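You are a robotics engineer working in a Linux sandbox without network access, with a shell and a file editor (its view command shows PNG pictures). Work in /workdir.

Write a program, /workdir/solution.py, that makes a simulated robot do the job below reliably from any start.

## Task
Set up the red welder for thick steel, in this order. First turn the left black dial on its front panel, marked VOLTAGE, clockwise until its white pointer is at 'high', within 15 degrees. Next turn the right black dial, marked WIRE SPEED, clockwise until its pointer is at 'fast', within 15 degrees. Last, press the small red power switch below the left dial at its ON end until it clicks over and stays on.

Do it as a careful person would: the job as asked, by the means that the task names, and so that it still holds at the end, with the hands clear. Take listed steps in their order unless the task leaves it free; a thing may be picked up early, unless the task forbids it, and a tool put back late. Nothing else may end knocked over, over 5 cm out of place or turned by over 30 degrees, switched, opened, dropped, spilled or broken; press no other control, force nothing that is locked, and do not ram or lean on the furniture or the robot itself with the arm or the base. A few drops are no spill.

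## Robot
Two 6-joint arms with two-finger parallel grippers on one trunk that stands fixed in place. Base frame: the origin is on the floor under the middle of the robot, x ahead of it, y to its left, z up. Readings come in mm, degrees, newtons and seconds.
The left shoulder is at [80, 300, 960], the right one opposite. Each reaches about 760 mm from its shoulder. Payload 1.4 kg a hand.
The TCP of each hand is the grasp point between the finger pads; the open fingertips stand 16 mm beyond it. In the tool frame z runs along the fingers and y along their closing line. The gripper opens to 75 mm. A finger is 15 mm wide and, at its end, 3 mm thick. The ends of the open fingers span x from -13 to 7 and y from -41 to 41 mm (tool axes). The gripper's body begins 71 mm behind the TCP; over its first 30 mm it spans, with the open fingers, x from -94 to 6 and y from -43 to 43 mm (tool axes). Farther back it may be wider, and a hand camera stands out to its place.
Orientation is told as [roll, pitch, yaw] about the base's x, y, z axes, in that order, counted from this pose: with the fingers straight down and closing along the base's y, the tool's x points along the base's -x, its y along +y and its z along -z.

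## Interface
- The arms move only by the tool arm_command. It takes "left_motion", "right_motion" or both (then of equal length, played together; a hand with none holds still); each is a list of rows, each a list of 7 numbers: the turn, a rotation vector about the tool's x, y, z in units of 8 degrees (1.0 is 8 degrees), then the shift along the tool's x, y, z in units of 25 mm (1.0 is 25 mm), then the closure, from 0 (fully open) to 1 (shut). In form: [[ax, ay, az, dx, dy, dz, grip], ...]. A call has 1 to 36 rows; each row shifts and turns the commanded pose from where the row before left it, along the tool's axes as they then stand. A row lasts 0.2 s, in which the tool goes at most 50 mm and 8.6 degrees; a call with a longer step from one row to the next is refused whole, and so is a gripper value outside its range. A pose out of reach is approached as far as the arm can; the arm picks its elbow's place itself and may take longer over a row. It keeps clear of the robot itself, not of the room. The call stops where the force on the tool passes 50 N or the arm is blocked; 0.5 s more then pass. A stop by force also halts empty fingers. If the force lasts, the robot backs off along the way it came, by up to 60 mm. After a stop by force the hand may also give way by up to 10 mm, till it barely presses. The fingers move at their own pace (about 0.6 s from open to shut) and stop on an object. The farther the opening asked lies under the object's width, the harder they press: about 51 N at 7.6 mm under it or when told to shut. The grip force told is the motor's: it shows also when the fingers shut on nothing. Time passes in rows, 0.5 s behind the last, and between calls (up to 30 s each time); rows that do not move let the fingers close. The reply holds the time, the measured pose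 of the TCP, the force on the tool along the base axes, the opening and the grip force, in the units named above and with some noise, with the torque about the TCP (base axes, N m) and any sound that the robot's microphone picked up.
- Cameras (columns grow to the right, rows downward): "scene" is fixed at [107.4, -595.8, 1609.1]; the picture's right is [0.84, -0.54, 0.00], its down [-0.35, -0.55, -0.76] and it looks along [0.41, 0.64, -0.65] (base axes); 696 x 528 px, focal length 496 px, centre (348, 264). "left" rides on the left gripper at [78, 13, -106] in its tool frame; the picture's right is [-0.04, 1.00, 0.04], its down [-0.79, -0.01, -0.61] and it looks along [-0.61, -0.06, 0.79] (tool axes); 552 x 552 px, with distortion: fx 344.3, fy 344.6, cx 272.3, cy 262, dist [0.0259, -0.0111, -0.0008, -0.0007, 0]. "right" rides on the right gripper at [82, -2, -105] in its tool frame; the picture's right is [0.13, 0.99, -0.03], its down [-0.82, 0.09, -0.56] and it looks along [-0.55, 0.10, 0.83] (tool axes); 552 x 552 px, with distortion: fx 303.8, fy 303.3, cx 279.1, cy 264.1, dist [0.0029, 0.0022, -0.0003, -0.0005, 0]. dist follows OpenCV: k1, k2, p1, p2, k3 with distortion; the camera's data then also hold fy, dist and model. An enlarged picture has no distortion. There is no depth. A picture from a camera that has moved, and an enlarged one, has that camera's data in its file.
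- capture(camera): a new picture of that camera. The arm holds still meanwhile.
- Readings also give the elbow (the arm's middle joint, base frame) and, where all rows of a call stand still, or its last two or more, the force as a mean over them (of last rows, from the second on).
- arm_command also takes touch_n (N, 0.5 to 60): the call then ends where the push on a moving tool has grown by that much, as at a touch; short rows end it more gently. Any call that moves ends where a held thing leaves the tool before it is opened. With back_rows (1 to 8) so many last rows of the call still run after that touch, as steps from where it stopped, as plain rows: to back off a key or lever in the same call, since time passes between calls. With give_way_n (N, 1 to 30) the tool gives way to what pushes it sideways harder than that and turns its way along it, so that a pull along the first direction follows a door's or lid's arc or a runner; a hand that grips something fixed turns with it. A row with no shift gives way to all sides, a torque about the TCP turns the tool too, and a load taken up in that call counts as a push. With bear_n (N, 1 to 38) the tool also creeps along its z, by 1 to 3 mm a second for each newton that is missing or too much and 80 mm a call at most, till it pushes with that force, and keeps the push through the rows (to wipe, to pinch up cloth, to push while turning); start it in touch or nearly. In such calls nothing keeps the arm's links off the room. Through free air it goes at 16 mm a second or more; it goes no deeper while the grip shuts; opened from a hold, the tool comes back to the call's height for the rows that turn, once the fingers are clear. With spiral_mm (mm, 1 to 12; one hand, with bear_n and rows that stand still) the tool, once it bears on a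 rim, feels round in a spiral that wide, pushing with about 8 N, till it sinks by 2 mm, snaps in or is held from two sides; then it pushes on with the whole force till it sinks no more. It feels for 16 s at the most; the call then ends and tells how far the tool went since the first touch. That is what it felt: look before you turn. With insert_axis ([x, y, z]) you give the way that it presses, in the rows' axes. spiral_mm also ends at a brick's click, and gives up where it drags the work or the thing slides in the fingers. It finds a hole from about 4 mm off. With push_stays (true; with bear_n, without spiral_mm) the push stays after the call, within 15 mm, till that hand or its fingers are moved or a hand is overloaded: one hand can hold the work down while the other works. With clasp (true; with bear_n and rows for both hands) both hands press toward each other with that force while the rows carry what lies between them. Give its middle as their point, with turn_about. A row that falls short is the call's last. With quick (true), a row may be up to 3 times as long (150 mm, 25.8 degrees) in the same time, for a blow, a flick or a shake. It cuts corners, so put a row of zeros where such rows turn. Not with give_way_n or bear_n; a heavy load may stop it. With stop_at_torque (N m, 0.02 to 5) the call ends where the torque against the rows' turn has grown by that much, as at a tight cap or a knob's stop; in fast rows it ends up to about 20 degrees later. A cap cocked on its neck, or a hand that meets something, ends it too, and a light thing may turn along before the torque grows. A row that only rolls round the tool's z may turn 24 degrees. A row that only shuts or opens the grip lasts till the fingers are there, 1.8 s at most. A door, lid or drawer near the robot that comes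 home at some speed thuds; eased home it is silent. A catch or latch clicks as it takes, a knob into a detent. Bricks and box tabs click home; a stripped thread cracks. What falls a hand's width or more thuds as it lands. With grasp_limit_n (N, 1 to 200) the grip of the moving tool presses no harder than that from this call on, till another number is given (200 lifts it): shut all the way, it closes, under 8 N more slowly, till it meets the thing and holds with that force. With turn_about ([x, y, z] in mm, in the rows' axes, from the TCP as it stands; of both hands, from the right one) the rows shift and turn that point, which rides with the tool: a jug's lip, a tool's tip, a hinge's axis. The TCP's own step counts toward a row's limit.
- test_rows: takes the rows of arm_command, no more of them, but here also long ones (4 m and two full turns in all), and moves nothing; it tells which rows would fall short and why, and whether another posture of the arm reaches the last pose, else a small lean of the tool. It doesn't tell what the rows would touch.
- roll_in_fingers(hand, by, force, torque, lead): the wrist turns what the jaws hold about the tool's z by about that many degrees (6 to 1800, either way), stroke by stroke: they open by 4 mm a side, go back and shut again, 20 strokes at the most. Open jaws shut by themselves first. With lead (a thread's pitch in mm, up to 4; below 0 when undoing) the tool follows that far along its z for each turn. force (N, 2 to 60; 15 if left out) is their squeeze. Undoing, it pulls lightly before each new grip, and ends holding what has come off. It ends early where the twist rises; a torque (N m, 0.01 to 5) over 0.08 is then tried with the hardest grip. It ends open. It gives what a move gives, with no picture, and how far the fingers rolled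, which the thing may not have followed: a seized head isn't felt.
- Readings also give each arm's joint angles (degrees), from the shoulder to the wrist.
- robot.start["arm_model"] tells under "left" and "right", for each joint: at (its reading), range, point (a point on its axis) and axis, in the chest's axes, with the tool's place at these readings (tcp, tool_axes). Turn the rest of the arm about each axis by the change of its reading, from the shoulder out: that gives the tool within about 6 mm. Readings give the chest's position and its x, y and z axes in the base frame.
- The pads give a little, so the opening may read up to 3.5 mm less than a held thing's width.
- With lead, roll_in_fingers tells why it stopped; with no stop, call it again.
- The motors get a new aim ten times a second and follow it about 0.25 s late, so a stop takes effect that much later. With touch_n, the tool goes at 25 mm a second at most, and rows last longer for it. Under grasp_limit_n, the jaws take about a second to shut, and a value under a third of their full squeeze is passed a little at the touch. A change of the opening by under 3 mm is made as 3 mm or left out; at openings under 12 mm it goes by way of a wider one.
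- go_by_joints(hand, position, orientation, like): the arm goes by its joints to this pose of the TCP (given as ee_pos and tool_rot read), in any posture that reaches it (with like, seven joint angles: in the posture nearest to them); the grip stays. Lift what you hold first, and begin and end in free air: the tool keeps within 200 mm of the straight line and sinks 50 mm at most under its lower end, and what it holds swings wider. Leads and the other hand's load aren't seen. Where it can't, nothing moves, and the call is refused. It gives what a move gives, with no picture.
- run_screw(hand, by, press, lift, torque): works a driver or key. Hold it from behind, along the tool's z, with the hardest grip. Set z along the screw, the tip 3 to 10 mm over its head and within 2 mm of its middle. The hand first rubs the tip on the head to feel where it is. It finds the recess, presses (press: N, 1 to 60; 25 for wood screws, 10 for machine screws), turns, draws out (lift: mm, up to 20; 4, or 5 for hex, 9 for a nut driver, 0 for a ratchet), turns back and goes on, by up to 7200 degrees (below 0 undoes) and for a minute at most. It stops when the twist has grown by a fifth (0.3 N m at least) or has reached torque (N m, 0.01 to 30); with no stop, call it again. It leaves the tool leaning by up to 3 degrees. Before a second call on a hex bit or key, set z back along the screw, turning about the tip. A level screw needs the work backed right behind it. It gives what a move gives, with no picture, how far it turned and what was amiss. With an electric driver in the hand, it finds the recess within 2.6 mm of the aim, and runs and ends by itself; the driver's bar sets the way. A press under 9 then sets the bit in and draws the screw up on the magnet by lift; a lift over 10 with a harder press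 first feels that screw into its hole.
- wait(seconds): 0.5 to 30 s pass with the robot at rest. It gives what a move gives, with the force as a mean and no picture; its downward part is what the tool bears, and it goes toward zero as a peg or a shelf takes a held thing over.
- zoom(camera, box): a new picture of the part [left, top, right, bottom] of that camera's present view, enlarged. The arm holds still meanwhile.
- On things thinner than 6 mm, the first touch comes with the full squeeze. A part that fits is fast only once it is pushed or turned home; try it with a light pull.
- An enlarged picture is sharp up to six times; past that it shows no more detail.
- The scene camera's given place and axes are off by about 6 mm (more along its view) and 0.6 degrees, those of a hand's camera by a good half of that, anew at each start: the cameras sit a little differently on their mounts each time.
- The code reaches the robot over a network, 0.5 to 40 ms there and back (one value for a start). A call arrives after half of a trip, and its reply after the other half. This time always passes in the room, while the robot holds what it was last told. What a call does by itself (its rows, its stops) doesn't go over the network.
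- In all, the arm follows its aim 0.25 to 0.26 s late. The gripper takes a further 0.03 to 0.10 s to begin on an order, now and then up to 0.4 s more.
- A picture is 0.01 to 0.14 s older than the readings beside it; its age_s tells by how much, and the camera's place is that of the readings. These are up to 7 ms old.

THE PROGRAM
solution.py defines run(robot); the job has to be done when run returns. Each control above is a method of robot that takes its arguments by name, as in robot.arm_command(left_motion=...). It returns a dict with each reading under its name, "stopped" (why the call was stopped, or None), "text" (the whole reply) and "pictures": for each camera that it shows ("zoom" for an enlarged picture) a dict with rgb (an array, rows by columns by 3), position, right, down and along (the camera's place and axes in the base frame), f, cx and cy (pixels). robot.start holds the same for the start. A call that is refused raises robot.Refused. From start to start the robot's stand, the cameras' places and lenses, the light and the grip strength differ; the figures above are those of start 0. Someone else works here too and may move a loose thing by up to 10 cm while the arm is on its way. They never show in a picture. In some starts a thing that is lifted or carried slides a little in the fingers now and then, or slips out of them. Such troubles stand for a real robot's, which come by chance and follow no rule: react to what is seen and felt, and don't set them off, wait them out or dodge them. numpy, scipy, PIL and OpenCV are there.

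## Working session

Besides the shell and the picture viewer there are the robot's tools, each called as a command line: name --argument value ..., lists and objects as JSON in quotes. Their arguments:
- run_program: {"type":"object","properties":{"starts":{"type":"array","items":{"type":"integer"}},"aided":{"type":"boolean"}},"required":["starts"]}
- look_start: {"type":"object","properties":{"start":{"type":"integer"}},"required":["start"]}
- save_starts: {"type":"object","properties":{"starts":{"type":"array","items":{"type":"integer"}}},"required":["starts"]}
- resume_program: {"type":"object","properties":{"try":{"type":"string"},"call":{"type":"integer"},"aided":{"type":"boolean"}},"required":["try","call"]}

Start 0 reads:
t: 0.0
left_ee_pos: [393.4, 300.6, 894.2]
left_tool_rot: [-0.5, 0.9, 0.1]
left_contact_force: [-0.4, 1.0, 0.2]
left_wrist_torque: [-0.01, 0.0, 0.01]
left_opening: 74.9
left_gripper_force: 0.0
left_joint angles: [-0.3, 26.3, 0.0, 92.0, 62.6, 89.5, -0.3]
left_elbow: [197.0, 301.1, 1197.0]
right_ee_pos: [306.0, -299.7, 884.2]
right_tool_rot: [-0.4, -0.2, 0.6]
right_contact_force: [-0.8, -0.6, -0.5]
right_wrist_torque: [-0.01, 0.01, 0.0]
right_opening: 74.9
right_gripper_force: 0.2
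right_joint angles: [0.3, 7.9, 0.0, 118.4, 53.5, 90.4, -0.2]
right_elbow: [116.1, -300.0, 1221.0]
chest position: [0.1, 0.1, 960.1]
chest axes: [[1.0, 0.0, 0.0], [0.0, 1.0, 0.0], [0.0, 0.0, 1.0]]
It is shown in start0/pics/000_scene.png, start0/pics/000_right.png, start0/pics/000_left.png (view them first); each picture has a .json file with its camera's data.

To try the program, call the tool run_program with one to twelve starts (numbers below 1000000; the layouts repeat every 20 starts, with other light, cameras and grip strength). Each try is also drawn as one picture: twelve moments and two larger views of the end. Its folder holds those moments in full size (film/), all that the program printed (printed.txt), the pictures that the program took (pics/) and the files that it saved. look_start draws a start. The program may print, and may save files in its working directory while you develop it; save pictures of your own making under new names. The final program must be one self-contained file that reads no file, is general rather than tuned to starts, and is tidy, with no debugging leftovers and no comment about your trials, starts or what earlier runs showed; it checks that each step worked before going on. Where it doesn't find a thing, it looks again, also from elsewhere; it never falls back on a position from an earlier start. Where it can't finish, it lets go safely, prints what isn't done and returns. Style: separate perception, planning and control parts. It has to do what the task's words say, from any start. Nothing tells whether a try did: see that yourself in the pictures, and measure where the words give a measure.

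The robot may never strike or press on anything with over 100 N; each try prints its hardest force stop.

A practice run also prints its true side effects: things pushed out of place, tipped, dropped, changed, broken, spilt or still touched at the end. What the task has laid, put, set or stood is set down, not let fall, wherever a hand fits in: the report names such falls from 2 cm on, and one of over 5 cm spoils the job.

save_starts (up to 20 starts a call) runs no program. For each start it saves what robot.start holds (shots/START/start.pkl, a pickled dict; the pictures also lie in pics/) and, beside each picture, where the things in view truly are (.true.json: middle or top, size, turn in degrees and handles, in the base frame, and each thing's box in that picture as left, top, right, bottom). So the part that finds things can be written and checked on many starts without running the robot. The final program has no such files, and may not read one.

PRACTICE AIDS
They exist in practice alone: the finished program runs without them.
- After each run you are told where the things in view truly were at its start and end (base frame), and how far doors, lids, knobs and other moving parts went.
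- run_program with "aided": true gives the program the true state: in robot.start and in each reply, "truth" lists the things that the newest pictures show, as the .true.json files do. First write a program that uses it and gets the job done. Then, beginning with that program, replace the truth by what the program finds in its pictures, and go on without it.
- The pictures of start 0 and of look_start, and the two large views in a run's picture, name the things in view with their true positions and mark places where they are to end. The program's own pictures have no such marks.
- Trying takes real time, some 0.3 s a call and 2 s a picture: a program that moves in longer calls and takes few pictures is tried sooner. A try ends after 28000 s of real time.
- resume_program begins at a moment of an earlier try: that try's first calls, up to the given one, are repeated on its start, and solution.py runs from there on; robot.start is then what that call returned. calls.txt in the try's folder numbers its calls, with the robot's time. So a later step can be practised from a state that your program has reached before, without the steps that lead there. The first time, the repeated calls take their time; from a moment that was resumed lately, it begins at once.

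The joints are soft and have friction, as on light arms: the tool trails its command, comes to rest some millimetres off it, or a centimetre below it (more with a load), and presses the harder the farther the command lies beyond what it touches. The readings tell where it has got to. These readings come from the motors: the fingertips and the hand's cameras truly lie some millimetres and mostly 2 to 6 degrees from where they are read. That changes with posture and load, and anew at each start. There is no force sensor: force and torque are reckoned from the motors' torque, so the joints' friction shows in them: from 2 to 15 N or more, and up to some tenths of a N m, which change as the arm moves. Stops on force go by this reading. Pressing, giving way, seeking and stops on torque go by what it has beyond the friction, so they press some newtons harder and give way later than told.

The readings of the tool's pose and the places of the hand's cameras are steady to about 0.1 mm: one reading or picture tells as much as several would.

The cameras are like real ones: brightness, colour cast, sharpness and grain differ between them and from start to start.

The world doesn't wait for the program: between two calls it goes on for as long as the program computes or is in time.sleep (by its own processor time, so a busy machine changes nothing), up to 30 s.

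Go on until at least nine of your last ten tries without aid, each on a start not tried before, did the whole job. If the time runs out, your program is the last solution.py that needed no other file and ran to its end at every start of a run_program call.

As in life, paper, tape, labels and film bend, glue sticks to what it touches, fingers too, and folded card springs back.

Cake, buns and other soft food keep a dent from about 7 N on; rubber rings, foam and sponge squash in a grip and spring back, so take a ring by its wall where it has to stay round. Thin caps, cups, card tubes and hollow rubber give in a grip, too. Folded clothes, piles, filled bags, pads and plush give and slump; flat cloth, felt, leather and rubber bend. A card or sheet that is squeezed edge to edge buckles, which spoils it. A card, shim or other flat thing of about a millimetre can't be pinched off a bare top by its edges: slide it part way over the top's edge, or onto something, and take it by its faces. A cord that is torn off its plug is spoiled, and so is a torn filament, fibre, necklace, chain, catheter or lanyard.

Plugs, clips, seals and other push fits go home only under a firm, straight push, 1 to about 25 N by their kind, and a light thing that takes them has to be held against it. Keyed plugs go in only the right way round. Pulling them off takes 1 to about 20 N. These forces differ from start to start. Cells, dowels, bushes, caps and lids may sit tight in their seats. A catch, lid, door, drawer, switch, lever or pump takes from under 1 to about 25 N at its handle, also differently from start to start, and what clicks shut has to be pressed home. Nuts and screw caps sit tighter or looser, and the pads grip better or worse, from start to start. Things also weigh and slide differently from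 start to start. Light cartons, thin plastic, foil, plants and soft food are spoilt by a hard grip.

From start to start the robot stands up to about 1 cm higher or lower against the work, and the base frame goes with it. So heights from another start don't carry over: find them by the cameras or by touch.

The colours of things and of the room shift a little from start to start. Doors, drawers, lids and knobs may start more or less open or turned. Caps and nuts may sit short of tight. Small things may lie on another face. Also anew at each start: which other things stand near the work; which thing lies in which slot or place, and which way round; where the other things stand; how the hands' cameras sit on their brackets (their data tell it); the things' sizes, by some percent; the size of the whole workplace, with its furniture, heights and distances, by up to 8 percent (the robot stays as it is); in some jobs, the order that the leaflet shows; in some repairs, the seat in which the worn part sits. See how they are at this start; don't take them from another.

```bash
cd /workdir && ls -laR . | head -50 && cat start0/pics/*.json; nproc; python3 -V
```

```text
.:
total 16
drwxr-xr-x  4 agent agent 4096 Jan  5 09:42 .
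drwxr-xr-x 22 root  root  4096 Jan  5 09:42 ..
drwxr-xr-x  2 agent agent 4096 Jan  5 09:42 pics
drwxr-xr-x  3 agent agent 4096 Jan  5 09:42 start0

./pics:
total 8
drwxr-xr-x 2 agent agent 4096 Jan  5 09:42 .
drwxr-xr-x 4 agent agent 4096 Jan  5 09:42 ..

./start0:
total 12
drwxr-xr-x 3 agent agent 4096 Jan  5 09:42 .
drwxr-xr-x 4 agent agent 4096 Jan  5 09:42 ..
drwxr-xr-x 2 agent agent 4096 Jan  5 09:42 pics

./start0/pics:
total 1364
drwxr-xr-x 2 agent agent   4096 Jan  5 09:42 .
drwxr-xr-x 3 agent agent   4096 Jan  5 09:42 ..
-rw-r--r-- 1 agent agent    277 Jan  1  1970 000_left.json
-rw-r--r-- 1 agent agent 428812 Jan  1  1970 000_left.png
-rw-r--r-- 1 agent agent    274 Jan  1  1970 000_right.json
-rw-r--r-- 1 agent agent 347858 Jan  1  1970 000_right.png
-rw-r--r-- 1 agent agent    195 Jan  1  1970 000_scene.json
-rw-r--r-- 1 agent agent 595798 Jan  1  1970 000_scene.png
{"position": [315.8, 313.2, 1002.3], "right": [0.0407, 0.9979, -0.0508], "down": [0.8007, -0.0021, 0.599], "along": [0.5977, -0.0651, -0.7991], "f": 344.3, "cx": 272.3, "cy": 262.0, "fy": 344.6, "dist": [0.0259, -0.0111, -0.0008, -0.0007, 0], "model": "radial", "age_s": 0.091}{"position": [222.3, -301.1, 989.2], "right": [-0.1428, 0.9895, 0.0235], "down": [0.819, 0.1048, 0.5642], "along": [0.5558, 0.0998, -0.8254], "f": 303.8, "cx": 279.1, "cy": 264.1, "fy": 303.3, "dist": [0.0029, 0.0022, -0.0003, -0.0005, 0], "model": "radial", "age_s": 0.085}{"position": [107.4, -595.8, 1609.1], "right": [0.8429, -0.5381, 0.0], "down": [-0.35, -0.5482, -0.7596], "along": [0.4087, 0.6402, -0.6504], "f": 495.8, "cx": 348.0, "cy": 264.0, "age_s": 0.075}2
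Python 3.13.15
```

View /workdir/start0/pics/000_scene.png

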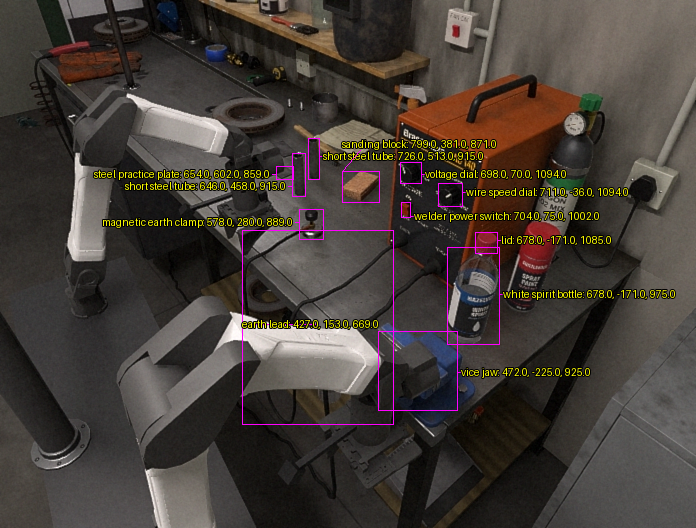

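View /workdir/start0/pics/000_right.png

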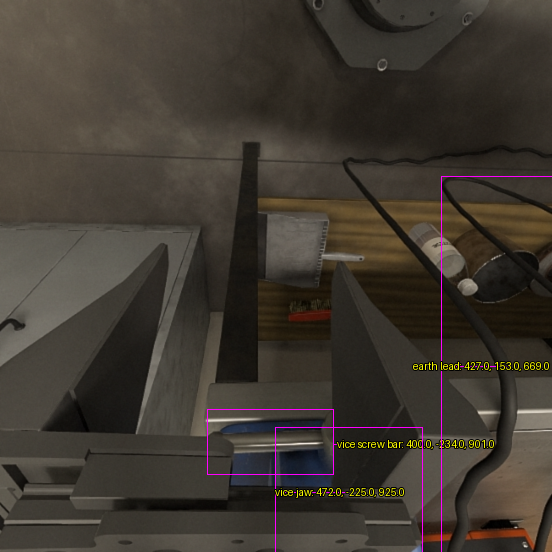

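View /workdir/start0/pics/000_left.png

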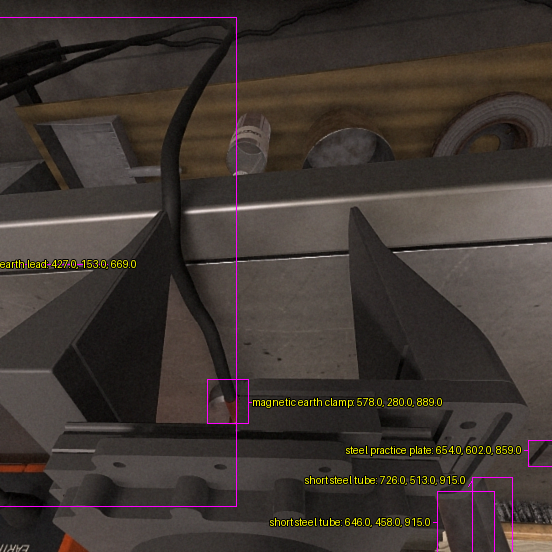

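save_starts --starts '[0,1,2,3,4,5,6,7,8,9,10,11,12,13,14,15,16,17,18,19]'

```text
shots/0: start.pkl, pics/000_scene.true.json, pics/000_right.true.json, pics/000_left.true.json
shots/1: start.pkl, pics/000_scene.true.json, pics/000_right.true.json, pics/000_left.true.json
shots/2: start.pkl, pics/000_scene.true.json, pics/000_right.true.json, pics/000_left.true.json
shots/3: start.pkl, pics/000_scene.true.json, pics/000_right.true.json, pics/000_left.true.json
shots/4: start.pkl, pics/000_scene.true.json, pics/000_right.true.json, pics/000_left.true.json
shots/5: start.pkl, pics/000_scene.true.json, pics/000_right.true.json, pics/000_left.true.json
shots/6: start.pkl, pics/000_scene.true.json, pics/000_right.true.json, pics/000_left.true.json
shots/7: start.pkl, pics/000_scene.true.json, pics/000_right.true.json, pics/000_left.true.json
shots/8: start.pkl, pics/000_scene.true.json, pics/000_right.true.json, pics/000_left.true.json
shots/9: start.pkl, pics/000_scene.true.json, pics/000_right.true.json, pics/000_left.true.json
shots/10: start.pkl, pics/000_scene.true.json, pics/000_right.true.json, pics/000_left.true.json
shots/11: start.pkl, pics/000_scene.true.json, pics/000_right.true.json, pics/000_left.true.json
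shots/12: start.pkl, pics/000_scene.true.json, pics/000_right.true.json, pics/000_left.true.json
shots/13: start.pkl, pics/000_scene.true.json, pics/000_right.true.json, pics/000_left.true.json
shots/14: start.pkl, pics/000_scene.true.json, pics/000_right.true.json, pics/000_left.true.json
shots/15: start.pkl, pics/000_scene.true.json, pics/000_right.true.json, pics/000_left.true.json
shots/16: start.pkl, pics/000_scene.true.json, pics/000_right.true.json, pics/000_left.true.json
shots/17: start.pkl, pics/000_scene.true.json, pics/000_right.true.json, pics/000_left.true.json
shots/18: start.pkl, pics/000_scene.true.json, pics/000_right.true.json, pics/000_left.true.json
shots/19: start.pkl, pics/000_scene.true.json, pics/000_right.true.json, pics/000_left.true.json
```

```bash
cd /workdir && ls shots/0 shots/0/pics && cat shots/0/pics/000_scene.true.json && python3 -c "
import pickle
s=pickle.load(open('shots/0/start.pkl','rb'))
for k,v in s.items():
    if k=='pictures':
        for c,p in v.items(): print(c,{a:(b if a!='rgb' else b.shape) for a,b in p.items()})
    else: print(k,repr(v))
"; pip list 2>/dev/null
```

```text
shots/0:
pics
start.pkl

shots/0/pics:
000_left.json
000_left.png
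000_left.true.json
000_right.json
000_right.png
000_right.true.json
000_scene.json
000_scene.png
000_scene.true.json
{"time_s": 0.0, "things": [{"name": "voltage dial", "centre": [698.0, 70.0, 1094.0], "handles": [[698.0, 70.0, 1094.0]], "moves": "turns", "axis": [0.99, 0.12, 0.0], "pivot": [711.0, 71.0, 1094.0], "now": -30.0, "shut_open": [-90.0, 90.0], "box": [400, 162, 421, 183]}, {"name": "wire speed dial", "centre": [711.0, -36.0, 1094.0], "handles": [[710.0, -36.0, 1094.0]], "moves": "turns", "axis": [0.99, 0.12, 0.0], "pivot": [724.0, -35.0, 1094.0], "now": 40.0, "shut_open": [-120.0, 120.0], "box": [438, 183, 462, 206]}, {"name": "welder power switch", "centre": [704.0, 75.0, 1002.0], "handles": [[701.0, 75.0, 1001.0]], "moves": "turns", "axis": [-0.12, 0.99, 0.0], "pivot": [708.0, 76.0, 1002.0], "now": -12.0, "shut_open": [-12.0, 12.0], "box": [401, 202, 410, 217]}, {"name": "vice screw bar", "centre": [400.0, -234.0, 901.0], "handles": [[398.0, -234.0, 901.0]], "moves": "turns", "axis": [0.99, 0.12, 0.0], "pivot": [416.0, -232.0, 901.0], "now": 0.0, "shut_open": [0.0, 200.0]}, {"name": "vice jaw", "centre": [472.0, -225.0, 925.0], "moves": "slides", "axis": [-0.99, -0.12, 0.0], "now": 0.0, "shut_open": [0.0, 78.0], "box": [378, 331, 457, 410]}, {"name": "magnetic earth clamp", "centre": [578.0, 280.0, 889.0], "size": [54.0, 66.0, 64.0], "yaw": -83.0, "tilt": 0, "foot_top_z": [857.0, 921.0], "box": [299, 209, 323, 239]}, {"name": "earth lead", "centre": [427.0, 153.0, 669.0], "corners": [[672.0, 72.0, 915.0], [546.0, 277.0, 877.0], [375.0, 251.0, 699.0], [401.0, 63.0, 779.0]], "top_z": 915.0, "box": [242, 230, 393, 424]}, {"name": "short steel tube", "centre": [646.0, 458.0, 915.0], "size": [29.0, 29.0, 116.0], "yaw": -131.0, "tilt": 0, "foot_top_z": [857.0, 973.0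], "box": [292, 153, 305, 196]}, {"name": "short steel tube", "centre": [726.0, 513.0, 915.0], "size": [29.0, 29.0, 116.0], "yaw": -94.0, "tilt": 0, "foot_top_z": [857.0, 973.0], "box": [308, 138, 319, 179]}, {"name": "white spirit bottle", "centre": [678.0, -171.0, 975.0], "size": [73.0, 73.0, 236.0], "yaw": -20.0, "tilt": 0, "foot_top_z": [857.0, 1093.0], "box": [447, 247, 499, 344]}, {"name": "steel practice plate", "centre": [654.0, 602.0, 859.0], "size": [97.0, 48.0, 5.0], "yaw": -81.0, "tilt": 0, "foot_top_z": [857.0, 862.0], "box": [276, 166, 293, 179]}, {"name": "sanding block", "centre": [799.0, 381.0, 871.0], "size": [107.0, 60.0, 29.0], "yaw": 26.0, "tilt": 0, "foot_top_z": [857.0, 886.0], "box": [342, 171, 379, 202]}, {"name": "lid", "centre": [678.0, -171.0, 1085.0], "size": [34.0, 34.0, 21.0], "yaw": -20.0, "tilt": 0, "foot_top_z": [1075.0, 1096.0], "box": [475, 232, 497, 253]}]}stopped None
text 't: 0.0\nleft_ee_pos: [393.4, 300.6, 894.2]\nleft_tool_rot: [-0.5, 0.9, 0.1]\nleft_contact_force: [-0.4, 1.0, 0.2]\nleft_wrist_torque: [-0.01, 0.0, 0.01]\nleft_opening: 74.9\nleft_gripper_force: 0.0\nleft_joint angles: [-0.3, 26.3, 0.0, 92.0, 62.6, 89.5, -0.3]\nleft_elbow: [197.0, 301.1, 1197.0]\nright_ee_pos: [306.0, -299.7, 884.2]\nright_tool_rot: [-0.4, -0.2, 0.6]\nright_contact_force: [-0.8, -0.6, -0.5]\nright_wrist_torque: [-0.01, 0.01, 0.0]\nright_opening: 74.9\nright_gripper_force: 0.2\nright_joint angles: [0.3, 7.9, 0.0, 118.4, 53.5, 90.4, -0.2]\nright_elbow: [116.1, -300.0, 1221.0]\nchest position: [0.1, 0.1, 960.1]\nchest axes: [[1.0, 0.0, 0.0], [0.0, 1.0, 0.0], [0.0, 0.0, 1.0]]'
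t 0.0
left_ee_pos [393.4, 300.6, 894.2]
left_tool_rot [-0.5, 0.9, 0.1]
left_contact_force [-0.4, 1.0, 0.2]
left_wrist_torque [-0.01, 0.0, 0.01]
left_opening 74.9
left_gripper_force 0.0
left_joint angles [-0.3, 26.3, 0.0, 92.0, 62.6, 89.5, -0.3]
left_elbow [197.0, 301.1, 1197.0]
right_ee_pos [306.0, -299.7, 884.2]
right_tool_rot [-0.4, -0.2, 0.6]
right_contact_force [-0.8, -0.6, -0.5]
right_wrist_torque [-0.01, 0.01, 0.0]
right_opening 74.9
right_gripper_force 0.2
right_joint angles [0.3, 7.9, 0.0, 118.4, 53.5, 90.4, -0.2]
right_elbow [116.1, -300.0, 1221.0]
chest position [0.1, 0.1, 960.1]
chest axes [[1.0, 0.0, 0.0], [0.0, 1.0, 0.0], [0.0, 0.0, 1.0]]
scene {'position': array([ 107.4, -595.8, 1609.1]), 'right': array([ 0.8429, -0.5381,  0.    ]), 'down': array([-0.35  , -0.5482, -0.7596]), 'along': array([ 0.4087,  0.6402, -0.6504]), 'f': 495.8, 'cx': 348.0, 'cy': 264.0, 'age_s': 0.075, 'rgb': (528, 696, 3)}
right {'position': array([ 222.3, -301.1,  989.2]), 'right': array([-0.1428,  0.9895,  0.0235]), 'down': array([0.819 , 0.1048, 0.5642]), 'along': array([ 0.5558,  0.0998, -0.8254]), 'f': 303.8, 'cx': 279.1, 'cy': 264.1, 'fy': 303.3, 'dist': array([ 0.0029,  0.0022, -0.0003, -0.0005,  0.    ]), 'model': 'radial', 'age_s': 0.085, 'rgb': (552, 552, 3)}
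left {'position': array([ 315.8,  313.2, 1002.3]), 'right': array([ 0.0407,  0.9979, -0.0508]), 'down': array([ 0.8007, -0.0021,  0.599 ]), 'along': array([ 0.5977, -0.0651, -0.7991]), 'f': 344.3, 'cx': 272.3, 'cy': 262.0, 'fy': 344.6, 'dist': array([ 0.0259, -0.0111, -0.0008, -0.0007,  0.    ]), 'model': 'radial', 'age_s': 0.091, 'rgb': (552, 552, 3)}
arm_model {'left': {'at': [-0.33, 26.28, 0.0, 91.95, 62.64, 89.48, -0.28], 'range': [[-148.0, 173.0], [-88.0, 118.0], [0.0, 0.0], [2.0, 175.0], [-88.0, 88.0], [2.0, 178.0], [-118.0, 118.0]], 'point': [[60.0, 300.0, -40.9], [80.0, 300.1, 0.0], [80.0, 300.1, 0.0], [196.9, 300.8, 236.7], [441.1, 302.2, 173.7], [479.5, 302.4, 99.1], [439.5, 301.9, 64.4]], 'axis': [[0.0, 0.0, -1.0], [-0.0058, 1.0, 0.0], [0.0, 0.0, 0.0], [-0.0058, 1.0, 0.0], [-0.0058, 1.0, 0.0], [0.9999, 0.0058, -0.0153], [0.0152, 0.0092, 0.9998]], 'slides': [False, False, False, False, False, False, False], 'tcp': [393.5, 300.6, -65.9], 'tool_axes': [[-0.9999, -0.0009, 0.0152], [-0.001, 1.0, -0.0092], [-0.0152, -0.0092, -0.9998]]}, 'right': {'at': [0.35, 7.93, 0.0, 118.38, 53.53, 90.39, -0.24], 'range': [[-148.0, 173.0], [-88.0, 118.0], [0.0, 0.0], [2.0, 175.0], [-88.0, 88.0], [2.0, 178.0], [-118.0, 118.0]], 'point': [[60.0, -300.0, -40.9], [80.0, -299.9, 0.0], [80.0, -299.9, 0.0], [116.4, -299.6, 261.5], [349.4, -298.2, 164.7], [389.1, -298.0, 90.8], [349.7, -298.5, 55.4]], 'axis': [[0.0, 0.0, 1.0], [-0.006, 1.0, 0.0], [0.0, 0.0, 0.0], [-0.006, 1.0, 0.0], [-0.006, 1.0, 0.0], [-1.0, -0.006, -0.0027], [0.0028, -0.0068, -1.0]], 'slides': [False, False, False, False, False, False, False], 'tcp': [306.0, -299.8, -75.7], 'tool_axes': [[-0.9999, -0.0101, -0.0027], [-0.0101, 0.9999, -0.0069], [0.0028, -0.0068, -1.0]]}}
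```

```bash
cd /workdir && python3 -c "
import pickle,cv2,numpy as np
ims=[pickle.load(open(f'shots/{i}/start.pkl','rb'))['pictures']['scene']['rgb'] for i in range(20)]
for k in range(0,20,6):
    g=[im.copy() for im in ims[k:k+6]]
    for j,im in enumerate(g): cv2.putText(im,str(k+j),(5,25),0,1,(255,255,0),2)
    while len(g)<6: g.append(g[0]*0)
    m=np.vstack([np.hstack(g[:3]),np.hstack(g[3:])])
    cv2.imwrite(f'pics/m{k}.png',m[...,::-1])
"
```

```text
(no output)
```

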